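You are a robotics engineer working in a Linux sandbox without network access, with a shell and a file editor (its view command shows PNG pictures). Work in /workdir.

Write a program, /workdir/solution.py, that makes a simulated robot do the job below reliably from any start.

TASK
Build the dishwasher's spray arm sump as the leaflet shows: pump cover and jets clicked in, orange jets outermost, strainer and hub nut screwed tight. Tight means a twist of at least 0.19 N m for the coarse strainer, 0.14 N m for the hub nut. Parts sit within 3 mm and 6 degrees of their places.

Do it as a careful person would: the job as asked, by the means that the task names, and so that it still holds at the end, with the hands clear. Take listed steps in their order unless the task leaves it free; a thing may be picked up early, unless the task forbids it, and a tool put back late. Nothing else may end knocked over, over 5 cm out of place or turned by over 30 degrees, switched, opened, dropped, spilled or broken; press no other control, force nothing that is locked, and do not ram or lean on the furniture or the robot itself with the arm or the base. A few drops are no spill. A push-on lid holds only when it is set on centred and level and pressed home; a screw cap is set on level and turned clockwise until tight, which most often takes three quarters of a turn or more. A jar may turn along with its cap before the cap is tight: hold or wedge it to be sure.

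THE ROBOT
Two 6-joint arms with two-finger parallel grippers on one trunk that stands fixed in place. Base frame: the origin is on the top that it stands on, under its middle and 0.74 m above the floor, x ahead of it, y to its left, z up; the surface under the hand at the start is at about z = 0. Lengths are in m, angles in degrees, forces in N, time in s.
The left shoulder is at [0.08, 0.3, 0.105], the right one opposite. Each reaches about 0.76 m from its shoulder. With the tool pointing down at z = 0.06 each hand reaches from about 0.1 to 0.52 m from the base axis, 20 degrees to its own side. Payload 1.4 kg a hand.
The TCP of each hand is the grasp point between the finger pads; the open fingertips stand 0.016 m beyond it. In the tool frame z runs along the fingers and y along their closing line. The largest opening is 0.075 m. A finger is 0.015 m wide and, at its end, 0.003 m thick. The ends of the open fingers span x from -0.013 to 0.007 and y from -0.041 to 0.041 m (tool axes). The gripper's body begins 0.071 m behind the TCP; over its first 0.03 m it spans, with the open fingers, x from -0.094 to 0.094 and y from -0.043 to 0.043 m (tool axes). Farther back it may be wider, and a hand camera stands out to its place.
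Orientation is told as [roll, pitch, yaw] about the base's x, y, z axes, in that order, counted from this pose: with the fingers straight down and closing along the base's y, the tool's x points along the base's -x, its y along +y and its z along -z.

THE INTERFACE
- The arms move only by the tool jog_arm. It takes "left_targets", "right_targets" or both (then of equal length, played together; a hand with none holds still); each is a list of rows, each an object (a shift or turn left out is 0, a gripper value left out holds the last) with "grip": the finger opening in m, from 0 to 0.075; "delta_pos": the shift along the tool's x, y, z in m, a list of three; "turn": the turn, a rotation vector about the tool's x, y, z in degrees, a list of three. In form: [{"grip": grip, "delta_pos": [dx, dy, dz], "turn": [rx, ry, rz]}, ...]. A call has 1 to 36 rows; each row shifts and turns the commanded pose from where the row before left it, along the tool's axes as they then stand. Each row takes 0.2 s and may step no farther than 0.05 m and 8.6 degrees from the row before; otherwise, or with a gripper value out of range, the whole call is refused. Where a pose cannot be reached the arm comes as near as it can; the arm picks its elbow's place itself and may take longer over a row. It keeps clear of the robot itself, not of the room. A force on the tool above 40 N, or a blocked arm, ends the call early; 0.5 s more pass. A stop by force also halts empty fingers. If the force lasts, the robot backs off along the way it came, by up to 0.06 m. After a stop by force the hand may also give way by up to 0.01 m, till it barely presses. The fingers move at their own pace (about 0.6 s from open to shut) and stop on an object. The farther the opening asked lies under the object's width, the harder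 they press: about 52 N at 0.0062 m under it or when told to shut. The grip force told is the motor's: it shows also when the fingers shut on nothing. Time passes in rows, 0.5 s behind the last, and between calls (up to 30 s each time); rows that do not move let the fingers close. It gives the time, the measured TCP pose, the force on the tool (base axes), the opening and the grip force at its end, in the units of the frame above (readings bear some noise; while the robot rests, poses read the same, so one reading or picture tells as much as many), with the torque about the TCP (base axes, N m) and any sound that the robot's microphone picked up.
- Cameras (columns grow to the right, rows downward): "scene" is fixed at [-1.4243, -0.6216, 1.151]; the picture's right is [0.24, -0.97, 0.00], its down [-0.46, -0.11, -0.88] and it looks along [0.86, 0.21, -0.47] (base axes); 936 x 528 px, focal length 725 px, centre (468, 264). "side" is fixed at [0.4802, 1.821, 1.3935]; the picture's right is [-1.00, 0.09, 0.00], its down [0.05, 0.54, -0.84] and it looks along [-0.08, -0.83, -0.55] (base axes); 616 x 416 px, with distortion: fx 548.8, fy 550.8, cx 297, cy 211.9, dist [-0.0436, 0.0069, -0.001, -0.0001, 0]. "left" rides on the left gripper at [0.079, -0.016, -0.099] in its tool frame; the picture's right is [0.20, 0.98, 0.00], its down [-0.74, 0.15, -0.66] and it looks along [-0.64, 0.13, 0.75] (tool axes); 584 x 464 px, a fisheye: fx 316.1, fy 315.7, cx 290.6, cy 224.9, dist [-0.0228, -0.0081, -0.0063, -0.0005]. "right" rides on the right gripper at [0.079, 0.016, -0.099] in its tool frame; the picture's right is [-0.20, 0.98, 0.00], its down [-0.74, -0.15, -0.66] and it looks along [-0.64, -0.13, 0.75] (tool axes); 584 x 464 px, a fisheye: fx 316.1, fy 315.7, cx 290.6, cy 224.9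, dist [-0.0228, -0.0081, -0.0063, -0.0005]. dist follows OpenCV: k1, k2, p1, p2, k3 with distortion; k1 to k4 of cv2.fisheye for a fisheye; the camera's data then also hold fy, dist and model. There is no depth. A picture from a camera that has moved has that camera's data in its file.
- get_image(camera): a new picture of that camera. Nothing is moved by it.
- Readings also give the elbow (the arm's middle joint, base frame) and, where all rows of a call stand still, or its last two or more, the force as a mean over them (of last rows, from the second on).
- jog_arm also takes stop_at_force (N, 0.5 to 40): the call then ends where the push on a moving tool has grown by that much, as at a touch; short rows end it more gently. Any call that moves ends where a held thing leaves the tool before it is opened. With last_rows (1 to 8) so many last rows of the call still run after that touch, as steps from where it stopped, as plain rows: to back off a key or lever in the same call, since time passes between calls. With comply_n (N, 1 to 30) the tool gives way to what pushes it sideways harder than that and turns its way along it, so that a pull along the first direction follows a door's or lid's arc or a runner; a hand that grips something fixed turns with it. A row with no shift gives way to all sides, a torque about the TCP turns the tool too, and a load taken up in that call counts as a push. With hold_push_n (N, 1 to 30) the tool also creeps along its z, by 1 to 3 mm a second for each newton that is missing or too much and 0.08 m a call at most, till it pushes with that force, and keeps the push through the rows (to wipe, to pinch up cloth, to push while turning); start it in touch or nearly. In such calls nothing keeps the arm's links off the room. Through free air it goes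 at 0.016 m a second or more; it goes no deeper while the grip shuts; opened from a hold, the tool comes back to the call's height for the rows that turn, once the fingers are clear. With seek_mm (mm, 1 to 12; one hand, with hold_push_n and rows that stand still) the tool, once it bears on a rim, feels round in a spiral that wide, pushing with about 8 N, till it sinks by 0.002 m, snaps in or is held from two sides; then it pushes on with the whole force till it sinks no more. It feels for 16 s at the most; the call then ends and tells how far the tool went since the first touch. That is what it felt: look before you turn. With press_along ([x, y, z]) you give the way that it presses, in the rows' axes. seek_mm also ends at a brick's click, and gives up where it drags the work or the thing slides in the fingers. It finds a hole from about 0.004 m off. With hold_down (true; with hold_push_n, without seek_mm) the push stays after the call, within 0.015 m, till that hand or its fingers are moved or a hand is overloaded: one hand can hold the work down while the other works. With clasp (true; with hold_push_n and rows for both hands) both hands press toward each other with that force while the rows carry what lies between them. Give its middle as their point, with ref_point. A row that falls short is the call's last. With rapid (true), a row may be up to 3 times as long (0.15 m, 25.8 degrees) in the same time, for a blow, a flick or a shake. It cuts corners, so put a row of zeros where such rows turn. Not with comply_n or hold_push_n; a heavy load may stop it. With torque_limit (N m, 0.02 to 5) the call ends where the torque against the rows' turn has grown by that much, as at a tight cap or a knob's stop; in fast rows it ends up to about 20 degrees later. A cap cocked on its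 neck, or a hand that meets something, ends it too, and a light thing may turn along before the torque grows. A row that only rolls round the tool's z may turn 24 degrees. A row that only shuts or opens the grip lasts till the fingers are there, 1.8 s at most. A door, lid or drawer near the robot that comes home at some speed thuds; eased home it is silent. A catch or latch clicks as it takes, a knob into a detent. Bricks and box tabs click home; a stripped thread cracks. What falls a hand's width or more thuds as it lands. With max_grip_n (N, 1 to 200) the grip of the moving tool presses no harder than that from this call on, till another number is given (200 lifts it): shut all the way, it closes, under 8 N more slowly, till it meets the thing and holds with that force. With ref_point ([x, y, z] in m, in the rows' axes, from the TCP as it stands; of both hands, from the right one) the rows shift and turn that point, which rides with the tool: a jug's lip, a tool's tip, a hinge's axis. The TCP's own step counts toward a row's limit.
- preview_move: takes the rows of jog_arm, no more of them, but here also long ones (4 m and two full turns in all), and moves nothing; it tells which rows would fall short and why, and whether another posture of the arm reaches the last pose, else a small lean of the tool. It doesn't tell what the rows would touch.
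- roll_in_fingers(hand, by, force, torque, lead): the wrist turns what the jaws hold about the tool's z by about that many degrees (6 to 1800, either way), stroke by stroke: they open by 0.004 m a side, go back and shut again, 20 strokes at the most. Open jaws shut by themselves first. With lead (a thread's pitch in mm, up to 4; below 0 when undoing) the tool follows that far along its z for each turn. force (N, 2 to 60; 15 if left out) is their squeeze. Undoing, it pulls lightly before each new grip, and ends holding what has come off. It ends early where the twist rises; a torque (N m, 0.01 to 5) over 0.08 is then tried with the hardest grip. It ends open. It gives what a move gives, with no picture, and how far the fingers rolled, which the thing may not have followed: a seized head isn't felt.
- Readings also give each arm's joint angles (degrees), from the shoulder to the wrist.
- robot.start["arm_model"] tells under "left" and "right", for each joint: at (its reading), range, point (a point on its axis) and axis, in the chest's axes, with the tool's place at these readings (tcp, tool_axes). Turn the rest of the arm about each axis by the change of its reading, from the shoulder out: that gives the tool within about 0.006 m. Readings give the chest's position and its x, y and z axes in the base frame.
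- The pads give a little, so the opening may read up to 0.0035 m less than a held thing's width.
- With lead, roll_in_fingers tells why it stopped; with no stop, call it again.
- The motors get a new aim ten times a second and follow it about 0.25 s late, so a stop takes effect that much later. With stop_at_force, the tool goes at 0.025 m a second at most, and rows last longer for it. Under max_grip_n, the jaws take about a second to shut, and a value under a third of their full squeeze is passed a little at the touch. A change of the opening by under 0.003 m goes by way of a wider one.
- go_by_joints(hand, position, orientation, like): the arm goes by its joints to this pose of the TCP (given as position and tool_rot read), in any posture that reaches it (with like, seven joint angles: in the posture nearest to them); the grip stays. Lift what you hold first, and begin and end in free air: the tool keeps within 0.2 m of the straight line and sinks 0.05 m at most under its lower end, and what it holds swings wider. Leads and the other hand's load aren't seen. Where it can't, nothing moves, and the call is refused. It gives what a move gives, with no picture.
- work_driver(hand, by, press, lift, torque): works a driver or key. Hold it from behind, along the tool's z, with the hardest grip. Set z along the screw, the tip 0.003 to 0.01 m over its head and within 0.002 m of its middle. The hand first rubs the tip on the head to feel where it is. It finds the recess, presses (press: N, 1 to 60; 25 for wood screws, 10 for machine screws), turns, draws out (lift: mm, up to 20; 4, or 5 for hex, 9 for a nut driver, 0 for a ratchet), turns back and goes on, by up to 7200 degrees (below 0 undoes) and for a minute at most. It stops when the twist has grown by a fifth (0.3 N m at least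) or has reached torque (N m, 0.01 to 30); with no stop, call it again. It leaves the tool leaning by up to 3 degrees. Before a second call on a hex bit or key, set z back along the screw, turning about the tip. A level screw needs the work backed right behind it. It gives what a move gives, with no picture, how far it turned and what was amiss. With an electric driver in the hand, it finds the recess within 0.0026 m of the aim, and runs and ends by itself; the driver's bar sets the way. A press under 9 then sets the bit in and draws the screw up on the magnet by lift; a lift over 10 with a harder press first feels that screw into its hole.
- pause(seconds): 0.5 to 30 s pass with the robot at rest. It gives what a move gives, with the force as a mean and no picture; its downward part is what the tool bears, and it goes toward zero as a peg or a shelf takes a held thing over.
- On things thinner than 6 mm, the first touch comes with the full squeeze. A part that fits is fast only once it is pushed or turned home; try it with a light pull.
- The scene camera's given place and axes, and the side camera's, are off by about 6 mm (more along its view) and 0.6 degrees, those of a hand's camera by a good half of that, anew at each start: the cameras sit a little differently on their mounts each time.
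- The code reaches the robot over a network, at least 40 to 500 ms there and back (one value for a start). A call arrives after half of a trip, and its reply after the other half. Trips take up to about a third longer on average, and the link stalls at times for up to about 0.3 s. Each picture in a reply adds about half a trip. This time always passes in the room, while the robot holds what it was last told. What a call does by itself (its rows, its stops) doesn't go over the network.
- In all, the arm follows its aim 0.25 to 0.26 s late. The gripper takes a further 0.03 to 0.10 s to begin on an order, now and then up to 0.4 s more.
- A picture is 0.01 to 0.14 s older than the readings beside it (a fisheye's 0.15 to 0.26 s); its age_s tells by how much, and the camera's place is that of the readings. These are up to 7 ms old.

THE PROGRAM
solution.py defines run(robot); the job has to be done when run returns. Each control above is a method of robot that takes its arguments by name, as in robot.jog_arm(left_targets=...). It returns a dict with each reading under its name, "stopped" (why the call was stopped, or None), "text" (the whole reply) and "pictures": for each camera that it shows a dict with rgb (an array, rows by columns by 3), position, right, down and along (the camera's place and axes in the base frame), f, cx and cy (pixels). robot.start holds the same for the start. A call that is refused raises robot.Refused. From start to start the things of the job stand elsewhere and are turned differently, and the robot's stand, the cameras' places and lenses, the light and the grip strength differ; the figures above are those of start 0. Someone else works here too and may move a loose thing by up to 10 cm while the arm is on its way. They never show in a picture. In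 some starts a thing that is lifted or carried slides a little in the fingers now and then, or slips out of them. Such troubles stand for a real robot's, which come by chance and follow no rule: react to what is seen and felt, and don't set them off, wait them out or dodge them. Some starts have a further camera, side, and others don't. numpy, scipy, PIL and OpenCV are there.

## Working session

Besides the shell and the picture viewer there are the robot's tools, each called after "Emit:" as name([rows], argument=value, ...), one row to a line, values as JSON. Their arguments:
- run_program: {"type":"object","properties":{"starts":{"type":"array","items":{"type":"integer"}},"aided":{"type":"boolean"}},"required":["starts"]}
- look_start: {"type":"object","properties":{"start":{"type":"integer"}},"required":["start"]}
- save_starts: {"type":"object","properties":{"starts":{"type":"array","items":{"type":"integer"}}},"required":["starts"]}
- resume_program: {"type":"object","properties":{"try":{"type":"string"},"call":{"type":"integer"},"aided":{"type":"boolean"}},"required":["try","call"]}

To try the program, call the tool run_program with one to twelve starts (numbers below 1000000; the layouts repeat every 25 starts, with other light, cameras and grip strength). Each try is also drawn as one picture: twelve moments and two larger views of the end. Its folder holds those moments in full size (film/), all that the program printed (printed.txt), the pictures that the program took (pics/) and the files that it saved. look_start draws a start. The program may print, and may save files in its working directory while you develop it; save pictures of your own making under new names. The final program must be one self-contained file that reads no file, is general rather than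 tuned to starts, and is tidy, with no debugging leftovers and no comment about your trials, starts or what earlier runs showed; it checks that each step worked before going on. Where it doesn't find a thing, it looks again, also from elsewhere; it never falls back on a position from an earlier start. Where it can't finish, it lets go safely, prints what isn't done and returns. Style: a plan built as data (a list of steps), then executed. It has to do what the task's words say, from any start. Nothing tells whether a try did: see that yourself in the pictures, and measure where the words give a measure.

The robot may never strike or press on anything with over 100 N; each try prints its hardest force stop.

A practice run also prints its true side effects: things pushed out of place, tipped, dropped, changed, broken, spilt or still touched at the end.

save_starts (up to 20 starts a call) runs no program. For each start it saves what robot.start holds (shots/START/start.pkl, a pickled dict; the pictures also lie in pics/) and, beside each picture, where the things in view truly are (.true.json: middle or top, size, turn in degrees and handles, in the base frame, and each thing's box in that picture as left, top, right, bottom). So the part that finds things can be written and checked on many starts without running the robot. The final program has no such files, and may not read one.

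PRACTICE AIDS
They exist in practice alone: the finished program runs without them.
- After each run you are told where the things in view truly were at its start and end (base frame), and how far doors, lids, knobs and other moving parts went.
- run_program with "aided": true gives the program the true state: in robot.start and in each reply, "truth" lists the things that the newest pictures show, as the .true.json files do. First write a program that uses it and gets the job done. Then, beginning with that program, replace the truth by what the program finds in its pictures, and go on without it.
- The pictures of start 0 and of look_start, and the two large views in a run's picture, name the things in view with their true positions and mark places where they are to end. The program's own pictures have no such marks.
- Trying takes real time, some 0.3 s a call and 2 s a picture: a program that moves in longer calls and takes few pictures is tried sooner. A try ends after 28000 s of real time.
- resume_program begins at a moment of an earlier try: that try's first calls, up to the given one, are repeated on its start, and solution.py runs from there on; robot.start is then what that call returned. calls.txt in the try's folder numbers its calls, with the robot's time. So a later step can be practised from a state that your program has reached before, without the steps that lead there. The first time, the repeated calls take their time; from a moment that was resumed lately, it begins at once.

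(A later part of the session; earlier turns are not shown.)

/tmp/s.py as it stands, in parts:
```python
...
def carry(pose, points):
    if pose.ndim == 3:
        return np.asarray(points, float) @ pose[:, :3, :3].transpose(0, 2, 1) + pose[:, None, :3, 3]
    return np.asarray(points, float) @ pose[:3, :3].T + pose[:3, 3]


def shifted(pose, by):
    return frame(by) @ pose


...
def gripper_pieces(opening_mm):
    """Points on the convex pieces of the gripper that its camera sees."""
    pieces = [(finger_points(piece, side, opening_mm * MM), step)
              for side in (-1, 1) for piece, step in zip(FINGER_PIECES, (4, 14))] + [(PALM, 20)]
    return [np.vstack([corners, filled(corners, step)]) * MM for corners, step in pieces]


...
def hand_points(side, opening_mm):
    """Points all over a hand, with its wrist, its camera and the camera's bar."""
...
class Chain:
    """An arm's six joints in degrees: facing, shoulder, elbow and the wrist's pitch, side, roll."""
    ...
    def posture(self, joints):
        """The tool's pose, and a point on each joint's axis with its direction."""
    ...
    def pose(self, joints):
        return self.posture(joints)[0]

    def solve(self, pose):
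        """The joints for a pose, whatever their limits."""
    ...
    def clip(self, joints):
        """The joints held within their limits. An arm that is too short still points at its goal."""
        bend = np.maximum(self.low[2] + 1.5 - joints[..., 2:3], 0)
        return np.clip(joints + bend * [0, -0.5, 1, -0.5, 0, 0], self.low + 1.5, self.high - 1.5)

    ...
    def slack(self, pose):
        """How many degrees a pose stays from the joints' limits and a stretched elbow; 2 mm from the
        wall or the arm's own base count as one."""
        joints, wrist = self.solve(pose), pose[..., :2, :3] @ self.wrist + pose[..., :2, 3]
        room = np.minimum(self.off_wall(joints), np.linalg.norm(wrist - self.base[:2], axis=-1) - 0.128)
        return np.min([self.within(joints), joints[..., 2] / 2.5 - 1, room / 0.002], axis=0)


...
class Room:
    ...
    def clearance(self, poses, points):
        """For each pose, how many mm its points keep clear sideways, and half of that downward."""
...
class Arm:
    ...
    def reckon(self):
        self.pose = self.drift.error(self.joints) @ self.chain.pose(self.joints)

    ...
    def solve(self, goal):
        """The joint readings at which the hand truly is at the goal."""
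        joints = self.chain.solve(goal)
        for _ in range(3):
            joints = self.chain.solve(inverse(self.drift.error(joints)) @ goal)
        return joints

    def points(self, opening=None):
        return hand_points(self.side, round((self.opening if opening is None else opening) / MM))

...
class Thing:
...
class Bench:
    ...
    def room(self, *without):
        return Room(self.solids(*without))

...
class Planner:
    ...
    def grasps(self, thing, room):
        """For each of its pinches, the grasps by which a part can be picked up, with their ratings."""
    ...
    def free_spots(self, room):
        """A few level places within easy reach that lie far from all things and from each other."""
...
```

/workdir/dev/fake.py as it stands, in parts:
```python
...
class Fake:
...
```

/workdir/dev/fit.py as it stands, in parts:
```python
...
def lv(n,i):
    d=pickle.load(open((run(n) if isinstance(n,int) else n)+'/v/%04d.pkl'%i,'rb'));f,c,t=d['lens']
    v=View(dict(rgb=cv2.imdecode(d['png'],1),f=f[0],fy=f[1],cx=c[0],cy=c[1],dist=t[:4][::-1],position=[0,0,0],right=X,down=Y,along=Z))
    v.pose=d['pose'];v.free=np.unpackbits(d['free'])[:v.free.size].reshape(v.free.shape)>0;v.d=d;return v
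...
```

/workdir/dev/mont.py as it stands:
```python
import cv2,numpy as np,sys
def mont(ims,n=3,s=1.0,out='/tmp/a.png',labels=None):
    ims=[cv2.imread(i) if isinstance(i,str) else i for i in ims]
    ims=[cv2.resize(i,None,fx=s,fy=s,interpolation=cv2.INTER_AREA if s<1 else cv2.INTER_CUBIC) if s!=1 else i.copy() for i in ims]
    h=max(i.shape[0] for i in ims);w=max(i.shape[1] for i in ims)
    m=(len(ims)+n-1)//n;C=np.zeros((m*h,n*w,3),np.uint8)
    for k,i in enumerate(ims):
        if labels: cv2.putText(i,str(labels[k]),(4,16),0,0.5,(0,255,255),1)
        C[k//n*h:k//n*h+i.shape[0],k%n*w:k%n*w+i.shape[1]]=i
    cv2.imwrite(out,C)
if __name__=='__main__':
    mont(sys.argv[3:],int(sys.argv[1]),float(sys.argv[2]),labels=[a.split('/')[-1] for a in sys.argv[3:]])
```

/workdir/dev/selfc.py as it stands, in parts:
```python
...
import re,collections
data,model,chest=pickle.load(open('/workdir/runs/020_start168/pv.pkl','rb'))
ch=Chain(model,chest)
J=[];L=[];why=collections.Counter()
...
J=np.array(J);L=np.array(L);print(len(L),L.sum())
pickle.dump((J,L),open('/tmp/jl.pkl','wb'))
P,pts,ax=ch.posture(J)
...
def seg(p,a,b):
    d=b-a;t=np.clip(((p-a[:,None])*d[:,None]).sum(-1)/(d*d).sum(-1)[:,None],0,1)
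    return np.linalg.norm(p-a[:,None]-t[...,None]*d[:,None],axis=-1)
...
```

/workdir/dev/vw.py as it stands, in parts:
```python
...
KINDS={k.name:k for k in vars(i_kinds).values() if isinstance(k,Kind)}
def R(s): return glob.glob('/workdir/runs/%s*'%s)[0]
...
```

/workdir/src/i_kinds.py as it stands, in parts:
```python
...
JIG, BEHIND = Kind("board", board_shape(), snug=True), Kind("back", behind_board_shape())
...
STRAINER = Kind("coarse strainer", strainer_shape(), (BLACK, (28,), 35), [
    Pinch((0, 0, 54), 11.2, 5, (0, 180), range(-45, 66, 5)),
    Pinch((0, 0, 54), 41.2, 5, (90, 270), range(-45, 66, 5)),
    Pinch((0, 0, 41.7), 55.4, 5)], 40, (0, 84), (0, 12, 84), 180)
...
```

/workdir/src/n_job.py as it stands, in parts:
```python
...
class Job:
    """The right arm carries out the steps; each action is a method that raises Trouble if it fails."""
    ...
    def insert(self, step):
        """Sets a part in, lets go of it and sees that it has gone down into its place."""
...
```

```bash
cd /workdir; cat >> dev/selfc.py <<'E'
hp=hand_points('right',75)
groups={'fingers':hp[hp[:,2]>-0.05],'fingerbase':hp[(hp[:,2]<=-0.05)&(hp[:,2]>-0.077)&(hp[:,0]<0.02)],'palm':np.vstack(gripper_pieces(75)[-1:]),'cam':hp[hp[:,0]>0.06],'wrist':hp[hp[:,2]<-0.124]}
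def roc(v):
    out=[]
    for q in (80,90,95,98):
        t=np.percentile(v[L==1],q);out.append((round(t*1000),round(100*(v[L==0]<t).mean(),1)))
    return out
D={}
for k,g in groups.items():
    H=carry(P,g)
    D[k,'base']=seg(H,base,base+Z*0.105).min(1);D[k,'upper']=seg(H,pts[:,1],pts[:,2]).min(1)
    print(k,'base',roc(D[k,'base']),'upper',roc(D[k,'upper']))
for k,v in D.items(): print(k,'good min',np.percentile(v[L==0]*1000,[0,0.1,0.5,1,3]).round())
th={k:np.percentile(v[L==0],0.3) for k,v in D.items()}
m=np.min([D[k]-th[k] for k in D],0);print('joint',roc(m))
for k in D: print(k,round(th[k]*1000),((D[k]-th[k]<0.005)&(L==1)).sum(),((D[k]-th[k]<0.005)&(L==0)).sum())
i=np.argsort(-m*(L==1))[:25]
for a in i: print(J[a].round(),round(m[a]*1000))
E
dev/py selfc.py | tail -52
```

```text
wrist-upper bad [ 86. 107. 134. 150. 168. 185. 190. 196. 213.] good [ 82. 110. 131. 173. 204.]
fingers base [(156, np.float64(23.2)), (168, np.float64(29.1)), (181, np.float64(36.9)), (204, np.float64(52.2))] upper [(147, np.float64(24.9)), (159, np.float64(31.9)), (172, np.float64(40.9)), (203, np.float64(62.3))]
fingerbase base [(138, np.float64(21.7)), (150, np.float64(28.0)), (158, np.float64(33.3)), (180, np.float64(47.5))] upper [(124, np.float64(22.2)), (136, np.float64(28.8)), (143, np.float64(34.0)), (173, np.float64(54.7))]
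palm base [(125, np.float64(16.1)), (140, np.float64(24.1)), (150, np.float64(30.5)), (168, np.float64(43.3))] upper [(109, np.float64(16.3)), (122, np.float64(23.7)), (131, np.float64(29.3)), (154, np.float64(45.7))]
cam base [(169, np.float64(38.7)), (193, np.float64(50.9)), (206, np.float64(57.6)), (220, np.float64(64.5))] upper [(149, np.float64(40.1)), (168, np.float64(50.3)), (185, np.float64(59.3)), (198, np.float64(65.4))]
wrist base [(121, np.float64(17.0)), (135, np.float64(26.1)), (147, np.float64(35.0)), (160, np.float64(45.0))] upper [(98, np.float64(15.5)), (111, np.float64(24.2)), (122, np.float64(32.3)), (137, np.float64(43.8))]
('fingers', 'base') good min [60. 69. 78. 84. 99.]
('fingers', 'upper') good min [50. 57. 66. 72. 87.]
('fingerbase', 'base') good min [43. 59. 69. 75. 88.]
('fingerbase', 'upper') good min [43. 49. 57. 62. 74.]
('palm', 'base') good min [43. 59. 72. 78. 91.]
('palm', 'upper') good min [39. 49. 57. 63. 75.]
('cam', 'base') good min [40. 57. 64. 69. 82.]
('cam', 'upper') good min [30. 38. 47. 51. 63.]
('wrist', 'base') good min [47. 64. 74. 79. 90.]
('wrist', 'upper') good min [37. 49. 57. 62. 71.]
joint [(3, np.float64(2.2)), (18, np.float64(8.0)), (32, np.float64(16.7)), (72, np.float64(45.7))]
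('fingers', 'base') 74 77 61
('fingers', 'upper') 62 63 58
('fingerbase', 'base') 65 81 59
('fingerbase', 'upper') 54 75 69
('palm', 'base') 67 63 53
('palm', 'upper') 54 73 64
('cam', 'base') 62 112 72
('cam', 'upper') 43 97 63
('wrist', 'base') 70 82 58
('wrist', 'upper') 53 90 60
[ 66. -20. 142.  14.  35. -44.] 91
[ 55.   2. 148.  -6.  56. -94.] 86
[ 65. -16. 126.  64.  47. -75.] 83
[ 68. -15. 136.  13.  39. -16.] 80
[ 70. -22. 146.  11.  18. -42.] 76
[ 63. -19. 149.   1.  37. -79.] 73
[ 56.  -7. 143.  26.  62. -69.] 72
[ 68. -16. 140.  16.  31. -18.] 67
[ 65. -21. 130.  56.  45. -54.] 66
[  50.    9.  156.  -16.   61. -105.] 62
[ 49.  -9. 153.   9.  59. -66.] 50
[-62. -25. 139.  62. -52. -97.] 37
[-51. -29. 147.  49. -58.  81.] 35
[ 55. -18. 140.  58.  34. -67.] 33
[ 58.  -8. 154.  29.  58. -89.] 28
[ -56.  -36.  141.   65.  -53. -105.] 26
[ 55.  17. 117.  88.  30.  52.] 26
[ 46.  10. 130.  84.  54. -55.] 25
[-25.   8. 143.  53. -62.  80.] 23
[ 31. -10. 144.  49.  51. -30.] 21
[ 62.  -8. 117.  89.  -2. -77.] 21
[-60. -45. 142.  61. -37. -98.] 20
[-34. -18. 140.  31. -30.  18.] 20
[ -67.    6.  134.   75.  -61. -102.] 19
[-65. -28. 135.  68.  46.  77.] 19
```

```bash
cd /workdir; cat > dev/selfc2.py <<'E'
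from fit import *
from f_arm import *
data,model,chest=pickle.load(open('/workdir/runs/020_start168/pv.pkl','rb'))
ch=Chain(model,chest);J,L=pickle.load(open('/tmp/jl.pkl','rb'))
k=np.abs(J[:,0])<45;J,L=J[k],L[k]
P,pts,ax=ch.posture(J);print(ch.shoulder,ch.links,ch.wrist,len(L),L.sum())
def dist(C):
    c=carry(P,np.array(C)*MM)[...,None,:];st=pts[:,None,:2];li=np.diff(pts[:,None,:3],axis=-2)
    al=np.clip(((c-st)*li).sum(-1)/(li**2).sum(-1),0,1)
    return np.linalg.norm(c-st-al[...,None]*li,axis=-1)
C=[(87,17,-109),(-10,35,-75),(-10,-35,-75),(-65,35,-75),(-65,-35,-75),(-44,0,-140),(0,30,-10),(0,-30,-10)]
D=dist(C)*1000
print(np.percentile(D[L==0],0.2,axis=0).round().tolist())
for g in ([88,72],[85,70],[80,68],[90,75]):
  for extra in ([0]*8,[-8,0,0,0,0,15,-5,-5]):
    m=(D-np.array(g)-np.array(extra)[:,None]).min((1,2))
    print(g,extra,[(t,round(100*(m[L==1]>t).mean(),1),round(100*(m[L==0]<t).mean(),1)) for t in (0,5,10,15)].__repr__().replace('np.float64',''))
w=np.hypot(*(pts[:,4,:2]-ch.base[:2]).T);print('old: bad admitted',((w>0.138)&(L==1)).sum()/L.sum())
for j in ([-46.1,2.5,130.6,77.9,14.8,-25.2],[-40.5,-3.2,136.3,77.5,12.1,-30.3]):
    J=np.array([j]);P,pts,ax=ch.posture(J);print((dist(C)*1000).round()[0].tolist())
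E
dev/py selfc2.py
```

```text
[0.  0.1] [0.3 0.3 0.1] [-0.  -0.  -0.2] 6892 164
[[65.0, 58.0], [91.0, 91.0], [81.0, 82.0], [94.0, 94.0], [82.0, 84.0], [100.0, 100.0], [85.0, 88.0], [85.0, 91.0]]
[88, 72] [0, 0, 0, 0, 0, 0, 0, 0] [(0, (10.4), (5.5)), (5, (4.9), (7.7)), (10, (1.8), (10.0)), (15, (1.2), (12.9))]
[88, 72] [-8, 0, 0, 0, 0, 15, -5, -5] [(0, (8.5), (3.6)), (5, (5.5), (5.6)), (10, (2.4), (8.1)), (15, (1.2), (11.0))]
[85, 70] [0, 0, 0, 0, 0, 0, 0, 0] [(0, (12.8), (4.4)), (5, (7.3), (6.4)), (10, (3.0), (8.6)), (15, (1.2), (11.2))]
[85, 70] [-8, 0, 0, 0, 0, 15, -5, -5] [(0, (11.6), (2.5)), (5, (7.3), (4.4)), (10, (4.3), (6.5)), (15, (1.2), (9.4))]
[80, 68] [0, 0, 0, 0, 0, 0, 0, 0] [(0, (17.1), (2.7)), (5, (12.8), (4.5)), (10, (7.3), (6.5)), (15, (3.0), (8.7))]
[80, 68] [-8, 0, 0, 0, 0, 15, -5, -5] [(0, (17.1), (1.4)), (5, (11.6), (2.7)), (10, (7.3), (4.6)), (15, (4.3), (6.6))]
[90, 75] [0, 0, 0, 0, 0, 0, 0, 0] [(0, (7.3), (6.4)), (5, (3.0), (8.6)), (10, (1.2), (11.2)), (15, (1.2), (14.1))]
[90, 75] [-8, 0, 0, 0, 0, 15, -5, -5] [(0, (7.3), (4.4)), (5, (4.3), (6.5)), (10, (1.2), (9.4)), (15, (1.2), (12.2))]
old: bad admitted 0.5182926829268293
[[108.0, 93.0], [128.0, 128.0], [75.0, 76.0], [160.0, 163.0], [120.0, 126.0], [145.0, 144.0], [114.0, 131.0], [57.0, 89.0]]
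[[105.0, 94.0], [108.0, 110.0], [49.0, 53.0], [135.0, 141.0], [94.0, 102.0], [119.0, 119.0], [97.0, 122.0], [37.0, 83.0]]
```

```bash
cd /workdir; cp -r src old/src_018; cat /tmp/ed.py; cat dev/plantest.py; cat src/a_geometry.py | sed -n 1,103p
```

```text
import re
def sub(f,a,b,n=1):
    p='/workdir/src/'+f;s=open(p).read()
    assert s.count(a)>=1,(f,a)
    assert s.count(a)==n or n==0,(f,a,s.count(a))
    open(p,'w').write(s.replace(a,b))
"""offline planning test on true layouts"""
from ds import *
from fake import Fake
import n_job,m_choosing,devlog,time,os
from n_job import *
os.chdir('/tmp');L=[]
m_choosing.say=lambda *a:L.append(' '.join(devlog.fmt(x) for x in a))
for n in [int(x) for x in sys.argv[1].split(',')]:
    job=Job(Fake(0));b=job.bench;V=data(n)
    for t in b.things[1:]: t.pose=J
    b.located=True;b.find_loose(V)
    for step in PLAN[:9]:
        ts=[t for t in b.loose() if t.kind is step.kind]
        if not ts: ts=[Thing(SCREEN,frame((.373,.195,.027),about(2,0)))];b.things+=ts
        t=ts[0];o=[];t0=time.time()
        for k in range(4):
            L.clear()
            if job.planner.best_grasp(t,step):
                if o: print(n,t.kind.name,o,'then',L,'%.1fs'%(time.time()-t0))
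                break
            L.clear()
            try: h,pose,(pinch,tool)=job.planner.best_lay(t,step)
            except Trouble as e: print(n,t.kind.name,o,e,t.middle.round(3),t.pose[:3,2].round(2));break
            o.append('axis %s '%t.pose[:3,2].round(2)+L[-1]+' w%.0f pick z %s put z %s'%(pinch.width*1000,(t.pose@tool)[:3,2].round(2),(pose@tool)[:3,2].round(2)))
            tilt=angle_between(pose[:3,2],Z);st=0 if tilt<46 else min(t.kind.tilts,key=lambda r:abs(r-90))
            t.pose=t.kind.resting(carry(pose,t.kind.middle)*[1,1,0]+Z*carry(pose,t.kind.corners)[:,2].min(),spin(unit(swing(Z,pose[:3,2]))*(st-tilt))@pose[:3,:3])
        else: print(n,t.kind.name,'FAIL',o)
        t.pose=job.planner.seats(step)[0];t.placed=True
"""Builds the dishwasher's spray arm sump as the leaflet shows.

The hand cameras do all the measuring. Each picture is matched with edge models of the sump, its
board and the parts; that tells where the hand truly is, how a part sits in the fingers and how far
it is from its seat. Poses are 4 x 4 matrices, lengths are in m, the models' own sizes in mm.
"""
from collections import namedtuple
from copy import copy
from dataclasses import dataclass
from functools import lru_cache
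from itertools import combinations, islice, product

import cv2
import numpy as np
from scipy.spatial.transform import Rotation

MM = 0.001
X, Y, Z = np.eye(3)


# ---------------------------------------------------------------- geometry

def unit(v):
    v = np.asarray(v, float)
    return v / (np.linalg.norm(v, axis=-1, keepdims=True) + 1e-12)


def spin(rotvec):
    """Rotation matrix of a rotation vector in degrees."""
    return cv2.Rodrigues(np.radians(np.asarray(rotvec, float)))[0]


def spin_of(matrix):
    """Rotation vector in degrees of a rotation matrix."""
    return Rotation.from_matrix(matrix[:3, :3]).as_rotvec(degrees=True)


def about(axis, degrees):
    """Rotation matrices about the x, y or z axis, told as 0, 1 or 2."""
    angle, first, second = np.radians(degrees), (axis + 1) % 3, (axis + 2) % 3
    matrix = np.zeros(np.shape(angle) + (3, 3))
    matrix[..., axis, axis] = 1
    matrix[..., first, first] = matrix[..., second, second] = np.cos(angle)
    matrix[..., second, first], matrix[..., first, second] = np.sin(angle), -np.sin(angle)
    return matrix


def frame(position=(0, 0, 0), rotation=np.eye(3)):
    batch = np.broadcast_shapes(np.shape(position)[:-1], np.shape(rotation)[:-2])
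    pose = np.zeros(batch + (4, 4))
    pose[..., :3, :3], pose[..., :3, 3], pose[..., 3, 3] = rotation, position, 1
    return pose


def inverse(pose):
    return frame(-pose[:3, :3].T @ pose[:3, 3], pose[:3, :3].T)


def carry(pose, points):
    if pose.ndim == 3:
        return np.asarray(points, float) @ pose[:, :3, :3].transpose(0, 2, 1) + pose[:, None, :3, 3]
    return np.asarray(points, float) @ pose[:3, :3].T + pose[:3, 3]


def shifted(pose, by):
    return frame(by) @ pose


def turn_about(pivot, rotvec):
    rotation = spin(rotvec)
    return frame(pivot - rotation @ pivot, rotation)


def angle_between(a, b):
    return np.degrees(np.arccos(np.clip(unit(a) @ unit(b), -1, 1)))


def swing(a, b):
    """The shortest rotation vector that takes direction a to direction b."""
    return unit(np.cross(a, b)) * angle_between(a, b)


def heading(degrees):
    return about(2, degrees)[..., 0]


def bearing(v):
    return np.degrees(np.arctan2(v[..., 1], v[..., 0]))


def wrap(degrees, period=360):
    return (degrees + period / 2) % period - period / 2


def between(a, b, share):
    """The pose that lies this share of the way from a to b."""
    rotation = spin(share * spin_of(b @ inverse(a))) @ a[:3, :3]
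    return frame(a[:3, 3] + share * (b[:3, 3] - a[:3, 3]), rotation)


def gap(a, b):
    """Distance and angle between two poses."""
    return np.linalg.norm(a[:3, 3] - b[:3, 3]), np.linalg.norm(spin_of(b @ inverse(a)))
```

```bash
cd /workdir; W=170 dev/ar 018_start168 1 14 3; W=170 dev/ar 018_start168 2 10 1;  W=170 dev/ar 018_start168 3 10 1; grep -n "fine filter" runs/018_start168/dev.txt | head -20 | cut -c1-200
```

```text
 c89 r t172 [473.1 -566.5 26.1] w74.4 g0 F [0 -1.1 2.2] 
 c90 r t174 [471.8 -565.4 20.8] w53.4 g39 F [1.8 -2.2 3] {'max_grip_n': 40} 
 c91 r t175 [470.5 -564.2 27.3] w53.4 g39 F [-5.7 3.4 -1.9] 
 hold 0.71 67 0.72 68 centre [1.1 -0.3 4.2] turn [0.3 0 0]
 look 92 0.88 19 moved [0 0 0] [0 0 0] TRUE [484 -555 20] tilt 1 yaw -55 err [-13.8 -7.5 0.6]
seat 41.57 joints [17.5 33.1 66.4 83.7 -4.2 55.9]
 c93 r t184 [428.6 -233.4 114.7] w53.4 g39 F [7.8 2.6 3.1] 
 c94 r t186 [429.9 -233.3 90.9] w53.4 g39 F [-1.8 -1.8 6.4] 
 hold 0.46 43 0.36 38 centre [1 -0.3 4.1] turn [0.2 0.2 0]
 look 95 0.68 238 moved [0.7 -3.5 -0.9] [0.1 0.1 -0.4] TRUE [433 -230 85] tilt 1 yaw 154 err [-3.1 -7.1 -1.1]
 seat off [-2.5 -2.1 41.2] [0.9 1.1 -0.7]
 unmoved? fine filter 0.09 9.38 [474.7 -368.2 49.7]
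TROUBLE the fine filter has been moved 
===== click pump cover 1
 c96 r t194 [356.3 -183.5 233.3] w53.4 g39 F [4.6 1.8 3.3] 
 hold 0.60 58 0.47 49 centre [1.2 -0.3 4] turn [0.1 0 0]
 sump True 0.78 395 [428.6 -166.3 -0] -1.54
seat 41.09 joints [1.1 20 85.8 72.5 5 -107.7]
 c98 r t198 [430.8 -234.7 97.6] w53.4 g39 F [-5.4 0.8 -2.3] 
 hold 0.76 70 0.75 70 centre [1.1 -0.2 4.1] turn [0.3 0.2 0]
 look 99 0.77 232 moved [0.5 -0 -0.8] [-0.1 0.1 -0.1] TRUE [435 -227 91] tilt 1 yaw -26 err [-4.1 -6.9 -0.4]
 seat off [-1.2 1.1 47.8] [0.8 0.2 -0.6]
 unmoved? fine filter 0.00 0.09 [474.7 -368.2 49.7]
TROUBLE the fine filter has been moved 
===== click pump cover 2
 c126 r t248 [311.1 30.7 54.3] w54 g36 F [-1.8 -2.2 -2.9] 
 hold 0.70 67 0.71 68 centre [-0.2 -0.1 7.7] turn [-0 0.5 -0]
 look 127 0.40 14 moved [0 0 0] [0 0 0] TRUE [309 35 45] tilt 0 yaw -128 err [1.5 -3.7 -0.4]
seat 49.99 joints [3.5 23.6 78.7 77.8 -0.5 -95]
 c128 r t257 [416.5 -201.4 172.8] w54 g36 F [6 1.8 2.1] 
 c129 r t260 [432.1 -232.4 102.6] w54 g36 F [3.4 0.7 1.7] 
 hold 0.62 60 0.74 71 centre [0.1 -0.2 7.6] turn [-0.1 0.1 -0]
 look 130 0.75 259 moved [0.4 4.2 -0.2] [-0 0.1 0.1] TRUE [437 -222 93] tilt 0 yaw 7 err [-4.5 -7.3 -0.8]
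 seat off [0.3 5.2 49.4] [-1.3 -0 0.8]
 unmoved? fine filter 0.13 13.15 [474.7 -368.2 49.7]
TROUBLE the fine filter has been moved 
===== click pump cover 3
42:   spot fine filter 0.32 [475.0 -367.5 0.0] 0
46:  find fine filter [74.6 452.1 474.7 -368.2 49.7 2.0]
265:  unmoved? fine filter 0.09 9.38 [474.7 -368.2 49.7]
266:TROUBLE the fine filter has been moved 
281:  unmoved? fine filter 0.00 0.09 [474.7 -368.2 49.7]
282:TROUBLE the fine filter has been moved 
343:  unmoved? fine filter 0.13 13.15 [474.7 -368.2 49.7]
344:TROUBLE the fine filter has been moved 
464:  confirm fine filter 0.13 85 [0.9 -0.7 1.5]
474:   spot fine filter 0.30 [457.5 -335.0 0.0] 0
478:  find fine filter [76.5 573.8 455.4 -335.4 49.7 1.3]
552:===== insert fine filter 0
554:grasp fine filter width 56.10 tool z [14.8 21.2 -96.6] joints [-5.3 24.5 68.8 79.1 13.0 64.6]
557:  sight fine filter 0.76 187 by [-0.1 -0.7 -0.2] [0.2 0.2 0.3] at [455.3 -336.1 49.5] TRUE [462.0 -327.0 49.0] tilt 0 yaw 152.0 err [-6.6 -8.4 0.7]
560:  sight fine filter 0.73 161 by [-0.4 1.4 -0.4] [0.2 0.3 -0.0] at [455.0 -334.7 49.0] TRUE [462.0 -327.0 49.0] tilt 0 yaw 152.0 err [-6.7 -9.1 0.5]
566:  sight fine filter 0.71 154 by [-0.1 0.2 0.0] [0.2 0.3 -0.0] at [454.8 -334.5 49.0] TRUE [462.0 -327.0 49.0] tilt 0 yaw 152.0 err [-7.0 -7.7 0.0]
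617:  sight fine filter 0.76 151 by [0.2 -0.6 0.2] [0.0 -0.1 0.0] at [420.8 -92.9 56.4] TRUE [420.0 -86.0 57.0] tilt 0 yaw 117.0 err [0.6 -6.3 -0.9]
647:  sight fine filter 0.75 123 by [-0.5 -0.1 0.7] [0.1 -0.0 0.0] at [420.4 -93.0 57.0] TRUE [420.0 -86.0 57.0] tilt 0 yaw 117.0 err [0.8 -6.9 -0.6]
657:  sight fine filter 0.70 103 by [0.0 0.0 -0.2] [-0.0 -0.1 -0.0] at [420.4 -93.0 56.9] TRUE [420.0 -86.0 57.0] tilt 0 yaw 117.0 err [0.4 -7.0 0.0]
676:  sight fine filter 0.47 26 by [-0.1 0.1 0.1] [-0.0 0.0 -0.0] at [420.3 -92.9 56.9] TRUE [421.0 -87.0 57.0] tilt 0 yaw 117.0 err [-0.6 -6.0 -0.1]
```

```bash
cd /workdir; W=200 X='^  miss|spot |  tilt ' dev/ar 018_start160 4 6 45 | grep -v "^ c[0-9]"; grep -n "find " runs/018_start160/dev.txt | cut -c1-120 | head -30
```

```text
 look 366 0.59 176 moved [0.1 -0 0.2] [-0 -0 -0] 
 sight fine filter 0.75 146 by [-0.1 -0.1 0.1] [-0.1 0.1 0] at [418.9 -95.9 56.4] TRUE [422 -86 57] tilt 0 yaw -34 err [-3 -9.7 -0.7]
 SEATED [-0.2 -0.1 0.1]
===== screw coarse strainer 0
TROUBLE the coarse strainer cannot be taken hold of where it lies 
===== screw coarse strainer 1
 look 368 0.77 660 moved [-0.2 0.3 -0.1] [-0 -0 0.2] 
 sump True 0.72 361 [426.6 -170.8 -0.1] -1.66
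 look 370 0.75 300 moved [0.8 -0.7 0.4] [0.1 -0.1 -0.2] 
 look 372 0.57 157 moved [-0.4 0.7 1.5] [0.3 -0.1 0.1] 
 look 374 0.68 115 moved [0 -0.6 1.6] [0.2 -0.1 -0.2] 
 look 376 0.72 304 moved [-0.2 -0 0.1] [-0 0 -0] 
 look 378 0.77 178 moved [0 0.7 -0.7] [0.1 0.2 -0] 
 look 380 0.75 113 moved [-0.7 0.4 -0.1] [0.2 0.1 -0.1] 
 look 382 0.82 47 moved [-0.5 0.4 -0.6] [0.1 0.1 0] 
 look 384 0.99 43 moved [-0 0.6 -0.9] [0.2 0.1 0.1] 
 confirm spray arm 0.81 644 [0.1 0.3 0.5]
 confirm cup 0.66 439 [0.1 -0.1 -0.5]
 confirm bottle 0.67 240 [0.2 0.1 -0.2]
 confirm coarse strainer 0.85 146 [0.5 0.1 -0.3]
 confirm hub nut 0.98 161 [0.1 0.2 -0.4]
 confirm thrust washer 0.93 251 [0.2 0.1 -0.6]
 confirm blue jet 0.91 95 [0.2 0.1 -1.1]
 confirm blue jet 0.96 81 [-0.1 0.3 0.1]
 confirm blue jet 0.90 106 [0.1 0.3 -0.6]
 confirm blue jet 0.93 97 [0.2 0.5 -1]
 confirm orange jet 0.83 100 [-0.1 0.3 -0.4]
 confirm orange jet 0.95 127 [0.3 0.1 -0.4]
TROUBLE the coarse strainer cannot be taken hold of where it lies 
===== screw coarse strainer 2
 look 386 0.75 646 moved [0.5 0.2 0.7] [0.1 -0.1 -0.1] 
 sump True 0.71 354 [426.5 -170.9 -0.1] -1.69
 look 388 0.74 325 moved [0.2 -0.8 -0.5] [-0 0.1 -0.2] 
29:  find steel screen [88.0 489.5 378.6 186.7 38.4 0.3]
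33:  find spray arm [81.0 620.6 174.0 -160.3 6.7 0.9]
37:  find cup [65.8 439.7 235.7 -615.2 44.1 0.6]
41:  find bottle [68.1 266.9 319.9 -622.7 61.9 0.4]
47:  find fine filter [70.3 430.5 471.8 -372.9 49.5 1.9]
53:  find pump cover [75.6 329.5 367.7 -506.3 33.2 3.3]
58:  find coarse strainer [80.0 132.8 475.3 -603.4 24.5 87.9]
65:  find impeller [74.4 195.6 385.7 -435.1 30.4 0.2]
70:  find check valve [90.3 89.4 308.3 -508.3 35.5 5.7]
76:  find hub nut [96.7 159.6 186.3 -416.2 12.6 2.3]
80:  find thrust washer [92.3 260.2 248.7 -503.9 29.7 0.7]
85:  find blue jet [88.4 116.6 310.0 -458.6 34.3 0.7]
90:  find blue jet [97.0 100.9 312.6 -362.9 33.6 0.7]
95:  find blue jet [89.8 107.8 252.1 -457.0 34.5 0.5]
100:  find blue jet [88.7 117.0 254.6 -360.5 34.1 4.2]
105:  find orange jet [88.7 110.0 310.8 -410.3 34.1 4.2]
110:  find orange jet [95.8 127.4 253.2 -409.0 34.6 2.1]
729:  find fine filter []
758:  find fine filter []
771:  find fine filter []
784:  find fine filter []
806:  find fine filter []
863:  find fine filter [55.0 365.5 414.0 -342.8 48.2 1.7]
```

```bash
cd /workdir; dev/py vw.py 018_start160 378 380 376 382; sed -n 715,870p runs/018_start160/dev.txt | grep -vE "^    c[0-9]|look|confirm (spray|cup|bottle|hub|thrust|blue|orange)" | cut -c1-170 | head -90
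```

```text
     tilt 90 [(-112, (0.24), 102), (-114, (0.22), 88), (-120, (0.21), 99)]
     tilt 180 [(27, (0.44), 179)]
   spot fine filter 0.29 [517.5 185.0 0.0] 0
     tilt 0 [(-117, (0.14), 7)]
     tilt 90 [(-101, (0.16), 87), (-106, (0.14), 94), (-110, (0.12), 93)]
     tilt 180 [(-123, (0.12), 172)]
   spot fine filter 0.26 [380.0 300.0 0.0] 0
     tilt 0 [(-79, (0.15), 11)]
     tilt 90 [(-67, (0.18), 91), (-70, (0.18), 91), (-77, (0.14), 89)]
     tilt 180 [(-74, (0.17), 176)]
   spot fine filter 0.11 [460.0 222.5 0.0] 0
     tilt 0 [(-153, (0.12), 13)]
     tilt 90 [(-121, (0.18), 100), (-129, (0.17), 99), (-135, (0.09), 89)]
     tilt 180 [(-143, (0.14), 176)]
  find fine filter []
   spot fine filter 0.27 [412.5 -342.5 0.0] 0
     tilt 0 [(81, (0.52), 2)]
     tilt 90 [(-86, (0.26), 87), (-101, (0.24), 103), (-105, (0.21), 94)]
     tilt 180 [(25, (0.44), 179)]
   spot fine filter 0.25 [380.0 300.0 0.0] 0
     tilt 0 [(-79, (0.15), 11)]
     tilt 90 [(-69, (0.18), 91), (-71, (0.17), 90), (-78, (0.14), 91)]
     tilt 180 [(-74, (0.17), 176)]
   spot fine filter 0.14 [532.5 175.0 0.0] 0
     tilt 0 [(-148, (0.11), 6)]
     tilt 90 [(-143, (0.09), 99), (-152, (0.08), 83), (-170, (0.06), 82)]
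     tilt 180 [(-171, (0.1), 172)]
  find fine filter []
   spot fine filter 0.28 [412.5 -342.5 0.0] 0
     tilt 0 [(81, (0.52), 2)]
     tilt 90 [(-86, (0.26), 87), (-101, (0.24), 103), (-105, (0.21), 94)]
     tilt 180 [(25, (0.44), 179)]
   spot fine filter 0.25 [380.0 300.0 0.0] 0
     tilt 0 [(-79, (0.15), 11)]
     tilt 90 [(-69, (0.18), 91), (-71, (0.17), 90), (-78, (0.14), 91)]
     tilt 180 [(-74, (0.17), 176)]
   spot fine filter 0.14 [532.5 175.0 0.0] 0
     tilt 0 [(-148, (0.11), 6)]
     tilt 90 [(-143, (0.09), 99), (-152, (0.08), 83), (-170, (0.06), 82)]
     tilt 180 [(-171, (0.1), 172)]
  find fine filter []
   spot fine filter 0.28 [412.5 -342.5 0.0] 0
     tilt 0 [(81, (0.52), 2)]
     tilt 90 [(-86, (0.26), 87), (-101, (0.24), 103), (-105, (0.21), 94)]
     tilt 180 [(25, (0.44), 179)]
   spot fine filter 0.25 [380.0 300.0 0.0] 0
     tilt 0 [(-79, (0.15), 11)]
     tilt 90 [(-69, (0.18), 91), (-71, (0.17), 90), (-78, (0.14), 91)]
     tilt 180 [(-74, (0.17), 176)]
   spot fine filter 0.14 [532.5 175.0 0.0] 0
     tilt 0 [(-148, (0.11), 6)]
     tilt 90 [(-143, (0.09), 99), (-152, (0.08), 83), (-170, (0.06), 82)]
     tilt 180 [(-171, (0.1), 172)]
  find fine filter []
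   spot fine filter 0.28 [412.5 -342.5 0.0] 0
     tilt 20 [(86, (0.53), 2), (86, (0.53), 2), (85, (0.53), 2)]
     tilt 48 [(83, (0.53), 1), (65, (0.5), 2), (35, (0.45), 6)]
     tilt 76 [(-79, (0.27), 68), (-88, (0.2), 78), (-99, (0.25), 103)]
     tilt 104 [(-68, (0.28), 109), (-95, (0.26), 109), (-100, (0.24), 117)]
     tilt 132 [(17, (0.42), 153), (6, (0.41), 159), (5, (0.41), 156)]
     tilt 160 [(48, (0.47), 168), (36, (0.45), 179), (30, (0.45), 175)]
   spot fine filter 0.25 [380.0 300.0 0.0] 0
     tilt 20 [(-51, (0.22), 21), (-52, (0.22), 19), (-56, (0.25), 35)]
     tilt 48 [(-13, (0.37), 47), (-23, (0.33), 44), (-25, (0.31), 42)]
     tilt 76 [(-38, (0.29), 71), (-39, (0.29), 70), (-50, (0.26), 50)]
     tilt 104 [(-25, (0.33), 122), (-26, (0.31), 111), (-35, (0.29), 107)]
     tilt 132 [(5, (0.41), 133), (-11, (0.37), 134), (-18, (0.35), 135)]
     tilt 160 [(-29, (0.31), 135), (-34, (0.29), 139), (-34, (0.29), 138)]
   spot fine filter 0.14 [532.5 175.0 0.0] 0
     tilt 20 [(-155, (0.2), 46), (-168, (0.15), 23), (-168, (0.14), 15)]
     tilt 48 [(-125, (0.22), 53), (-129, (0.17), 43), (-129, (0.19), 45)]
     tilt 76 [(-143, (0.18), 48), (-164, (0.18), 58), (-167, (0.18), 67)]
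     tilt 104 [(-146, (0.21), 112), (-152, (0.17), 105), (-152, (0.17), 111)]
     tilt 132 [(-118, (0.21), 141), (-148, (0.2), 132), (-156, (0.2), 118)]
     tilt 160 [(-172, (0.18), 139), (-173, (0.12), 171), (-178, (0.17), 139)]
  find fine filter []
TROUBLE no fine filter is to be seen 
===== insert fine filter 2
   spot tub 0.44 [465.0 -175.0 0.0] 168
   spot tub 0.27 [430.0 -265.0 0.0] 18
   spot tub 0.24 [522.5 -107.5 0.0] 48
  sump True 0.70 393 [426.5 -170.9 -0.1] -1.68
  confirm coarse strainer 0.78 121 [0.5 -0.3 -0.9]
   spot fine filter 0.32 [517.5 182.5 0.0] 0
     tilt 0 [(-115, (0.13), 7)]
     tilt 90 [(-96, (0.14), 96), (-96, (0.15), 91), (-101, (0.14), 84)]
     tilt 180 [(-121, (0.11), 172)]
   spot fine filter 0.32 [412.5 -345.0 0.0] 0
     tilt 0 [(99, (0.55), 2)]
     tilt 90 [(-103, (0.26), 102), (-119, (0.21), 91), (-121, (0.22), 101)]
```

View /tmp/a.png

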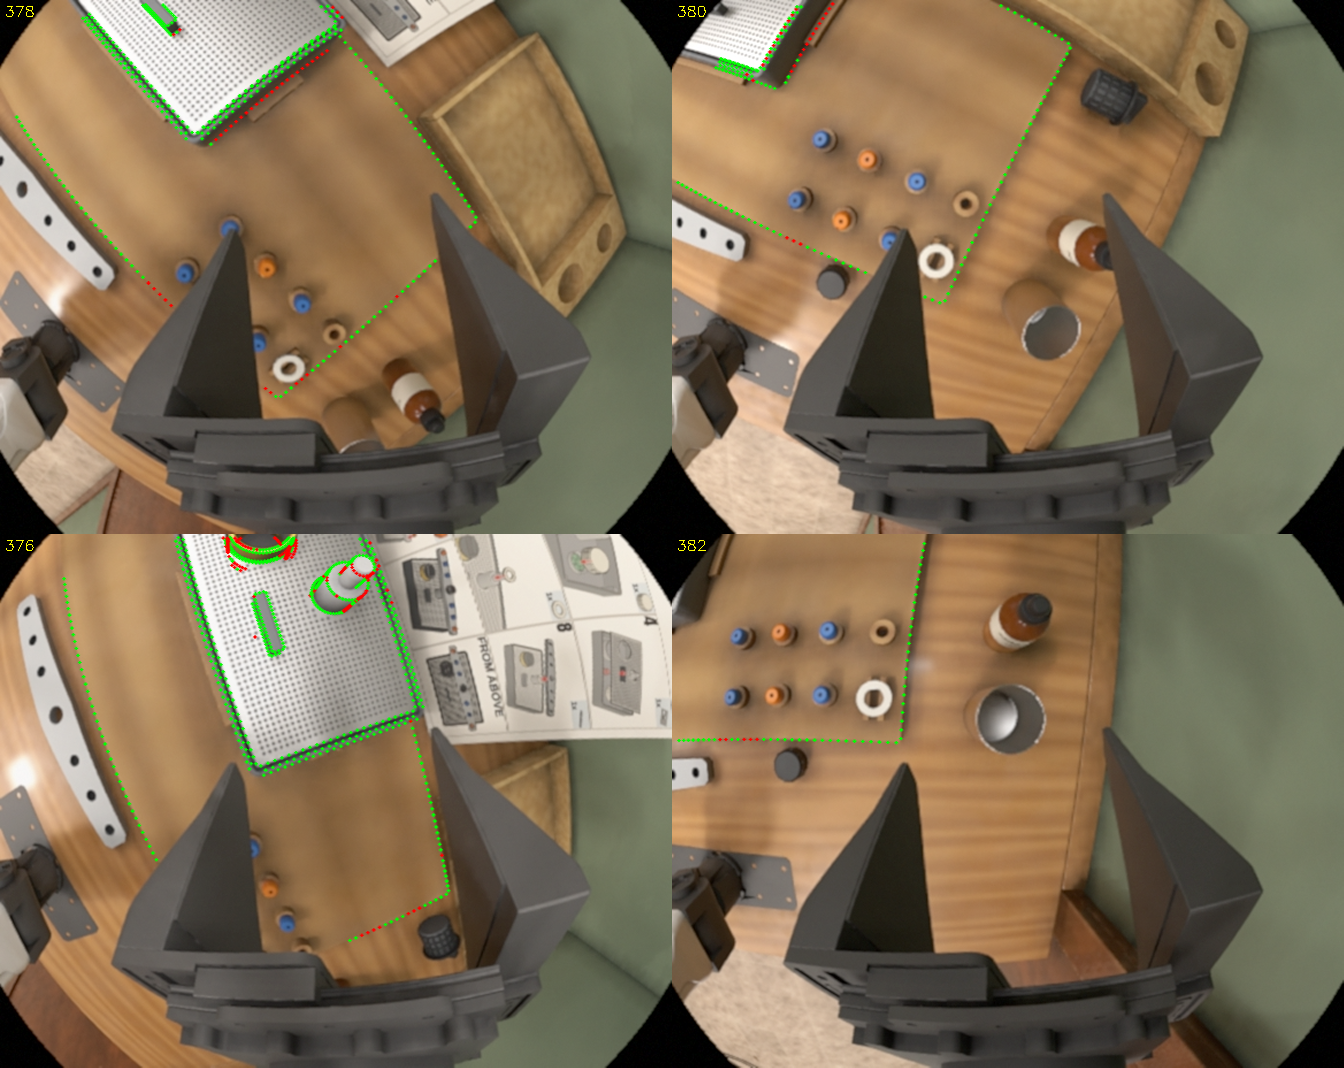

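```bash
cd /workdir; cat dev/fake.py | head -40; cat > dev/state.py <<'E'
"""rebuilds a Job from a logged view"""
from vw import *
from fake import Fake
import n_job,m_choosing,devlog,time,os
from n_job import *
os.chdir('/tmp')
def load(run,n):
    v=lv(R(run),n);job=Job(Fake(0));b=job.bench
    T=[Thing(KINDS[k],p,pl) if k in KINDS else b.robot for k,p,pl in v.d['things']]
    b.robot.pose=v.d['things'][0][1];b.things=T;b.located=True
    a=job.arm;a.drift.state,a.drift.covariance,a.drift.play=v.d['drift'];a.joints=v.d['joints'];a.drift.joints=a.joints;a.mount=v.d['mount'];a.reckon();a.opening=v.d['opening']
    if v.d['held'] is not None: b.held=T[v.d['held']];b.hold=b.first_hold=v.d['hold']
    return job,v
E
cat > /tmp/q.py <<'E'
import sys;sys.path.insert(0,'/workdir/dev')
from state import *
job,v=load('018_start160',386);b=job.bench;t=b.one(STRAINER);room=b.room(t);ch=job.arm.chain
print(t.middle*1000,t.pose[:3,:3].round(2),b.one(BEHIND).pose[:3,3]*1000)
for p in STRAINER.pinches:
    P=t.pose@p.tools
    s=[ch.slack(e) for e in (P,P@BACK,shifted(P,Z*.015))];sl=np.min(s,0);down=P[:,2,2]<-0.3
    op=job.arm.points(p.opening);sh=job.arm.points(p.width)
    tips=room.clearance(P,np.vstack([q[q[:,2]>TIP-.012] for q in (op,sh)]));body=np.minimum(room.clearance(P,op[op[:,2]<=TIP-.012]),room.clearance(P@BACK,op))
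    print(p.width,len(P),'down',down.sum(),'slack',((sl>5)&down).sum(),'clear',(down&(tips>=0)&(body>=2)).sum(),'both',((sl>5)&down&(tips>=0)&(body>=2)).sum())
    k=np.where(down&(tips>=0)&(body>=2))[0]
    for i in k[np.argsort(-sl[k])][:5]: print('  clear',sl[i].round(1),P[i,:3,2].round(2),ch.solve(P[i]).round(),tips[i],body[i])
    k=np.where(down&(sl>5))[0]
    for i in k[np.argsort(-np.minimum(tips,body)[k])][:5]: print('  reach',sl[i].round(1),P[i,:3,2].round(2),ch.solve(P[i]).round(),tips[i],body[i])
print([(p.width,len(tl),h.max()) for p,tl,h in job.planner.grasps(t,room)])
print(list(job.planner.free_spots(room)))
E
python3 /tmp/q.py; grep -n "behind_board_shape" -A14 src/g_parts.py; grep -n "def strainer_shape" -A16 src/g_parts.py;  grep -n "def board_shape" -A22 src/g_parts.py
```

```text
"""kinematic stand-in, only to catch crashes before a real run"""
from fit import *
from e_chain import *
class Fake:
    class Refused(Exception): pass
    def __init__(s,n):
        s.start=pickle.load(open(f'/workdir/shots/{n}/start.pkl','rb'));s.T={h:tool_reading(s.start,h) for h in('left','right')}
        s.M={h:inverse(s.T[h])@camera_pose(s.start['pictures'][h]) for h in s.T};s.w=dict(left=.075,right=.075);s.t=0
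    def reply(s):
        r=dict(stopped=None,text='',time=s.t)
        for h,T in s.T.items():
            r.update({h+'_position':T[:3,3],h+'_tool_rot':Rotation.from_matrix(T[:3,:3]@FINGERS_DOWN).as_euler('xyz',degrees=True),h+'_gripper_width':s.w[h],h+'_grip_force':0,h+'_contact_force':[0,0,0],h+'_wrist_torque':[0,0,0]})
        return r
    def jog_arm(s,**k):
        for h in s.T:
            rows=k.get(h+'_targets',[]);assert len(rows)<=36
            for r in rows:
                d,t=r.get('delta_pos',[0,0,0]),r.get('turn',[0,0,0]);assert np.linalg.norm(d)<=.05 and np.linalg.norm(t)<=8.6,r
                s.T[h]=s.T[h]@frame(d,spin(t));s.w[h]=r.get('grip',s.w[h]);s.t+=.2
        s.t+=.5;return s.reply()
    def get_image(s,camera):
        p=dict(s.start['pictures'][camera]);C=s.T[camera]@s.M[camera];p.update(position=C[:3,3],right=C[:3,0],down=C[:3,1],along=C[:3,2]);return dict(pictures={camera:p})
[ 477.  -603.6   21.6] [[ 0.6 -0.8  0.1]
 [ 0.1 -0.  -1. ]
 [ 0.8  0.6  0.1]] [ 426.4 -170.8    0. ]
0.0112 46 down 16 slack 0 clear 0 both 0
0.0412 46 down 14 slack 0 clear 0 both 0
0.0554 1728 down 500 slack 74 clear 0 both 0
  reach 9.9 [ 0.8 -0.5 -0.3] [-34.  35. 120. -47.   4. 108.] -1 -1
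  reach 8.6 [ 0.9 -0.4 -0.3] [-36.  34. 120. -43.  11. 109.] -1 -1
  reach 7.0 [ 0.9 -0.3 -0.4] [-39.  32. 119. -39.  18. 110.] -1 -1
  reach 10.4 [-0.2 -0.9 -0.3] [-19.  62.  38.  68. -71. -36.] -1 -1
  reach 6.6 [-0.2 -0.8 -0.6] [-23.  62.  27.  82. -53. -48.] -1 -1
[]
[array([0.3, 0.1, 0. ]), array([ 0.4, -0.4,  0. ]), array([ 0.3, -0.3,  0. ]), array([ 0.3, -0.1,  0. ])]
45:def behind_board_shape():
46-    """The space behind the board is left to the leaflet and the tray."""
47-    shape = Shape().solid((BOARD_HIGH[0], -700, 0), (400, -225, 40))
48-    for level in range(9):
49-        shape.solid((117 + 12 * level, -195, 0), (400, 260, 30 * (level + 1)))
50-    return shape
51-
52-
53-# Each part's frame has its origin under its middle and z upward, as the part is to sit.
54-
55-def valve_shape():
56-    return Shape().lathe([(3, 0), (5, 4), (5, 14.2), (9.65, 14.2), (9.65, 26.2), (8.2, 28.6)], RED)
57-
58-
59-def impeller_shape():
86:def strainer_shape():
87-    shape = Shape().lathe([(21.5, 0), (23.2, 3.6), (23.2, 40), (27.7, 40), (27.7, 43.4)], BLACK)
88-    shape.prism(rectangle(20.6, 5.7), 43.4, 60.1, BLACK, EITHER, step=2, foot=False)
89-    return shape.solid((-20.6, -5.7, 43.4), (20.6, 5.7, 60.1))
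90-
91-
92-def washer_shape():
93-    shape = Shape().lathe([(16.1, 0), (16.1, 3.7)], WHITE, bore=8.9, crease=LIGHT)
94-    return shape.hole(8.9, 3.7, paint=WHITE).hole(8.9, 0, paint=WHITE, up=-1)
95-
96-
97-def spray_arm_shape():
98-    half = [(150, 9.3), (144, 14.4), (4, 22.1), (-4, 22.1), (-144, 14.4), (-150, 9.3)]
99-    shape = Shape().prism(half + [(-x, -y) for x, y in half], 0, 16.2, WHITE, step=5).hole(8.9, 16.2)
100-    for side in (-1, 1):
101-        for x in JET_HOLES:
102-            shape.hole(5.4, 16.2, (side * x, 0))
34:def board_shape():
35-    middle, half = np.add(BOARD_HIGH, BOARD_LOW) / 2, np.subtract(BOARD_HIGH, BOARD_LOW) / 2
36-    shape = Shape().prism(rectangle(*half, middle), 0, BOARD, EITHER, step=8, foot=False)
37-    for at in JET_HOLDERS:
38-        shape.tube(10, BOARD, 30, at)
39-    shape.tube(10, BOARD, 33, (-107.9, -340)).solid((-188, -348, BOARD), (-148, -328, 26))
40-    for x in (-188, -151):
41-        shape.solid((x, -348, BOARD), (x + 3, -328, 31))
42-    return shape.solid((*BOARD_LOW, -10), (*BOARD_HIGH, BOARD))
43-
44-
45-def behind_board_shape():
46-    """The space behind the board is left to the leaflet and the tray."""
47-    shape = Shape().solid((BOARD_HIGH[0], -700, 0), (400, -225, 40))
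48-    for level in range(9):
49-        shape.solid((117 + 12 * level, -195, 0), (400, 260, 30 * (level + 1)))
50-    return shape
51-
52-
53-# Each part's frame has its origin under its middle and z upward, as the part is to sit.
54-
55-def valve_shape():
56-    return Shape().lathe([(3, 0), (5, 4), (5, 14.2), (9.65, 14.2), (9.65, 26.2), (8.2, 28.6)], RED)
```

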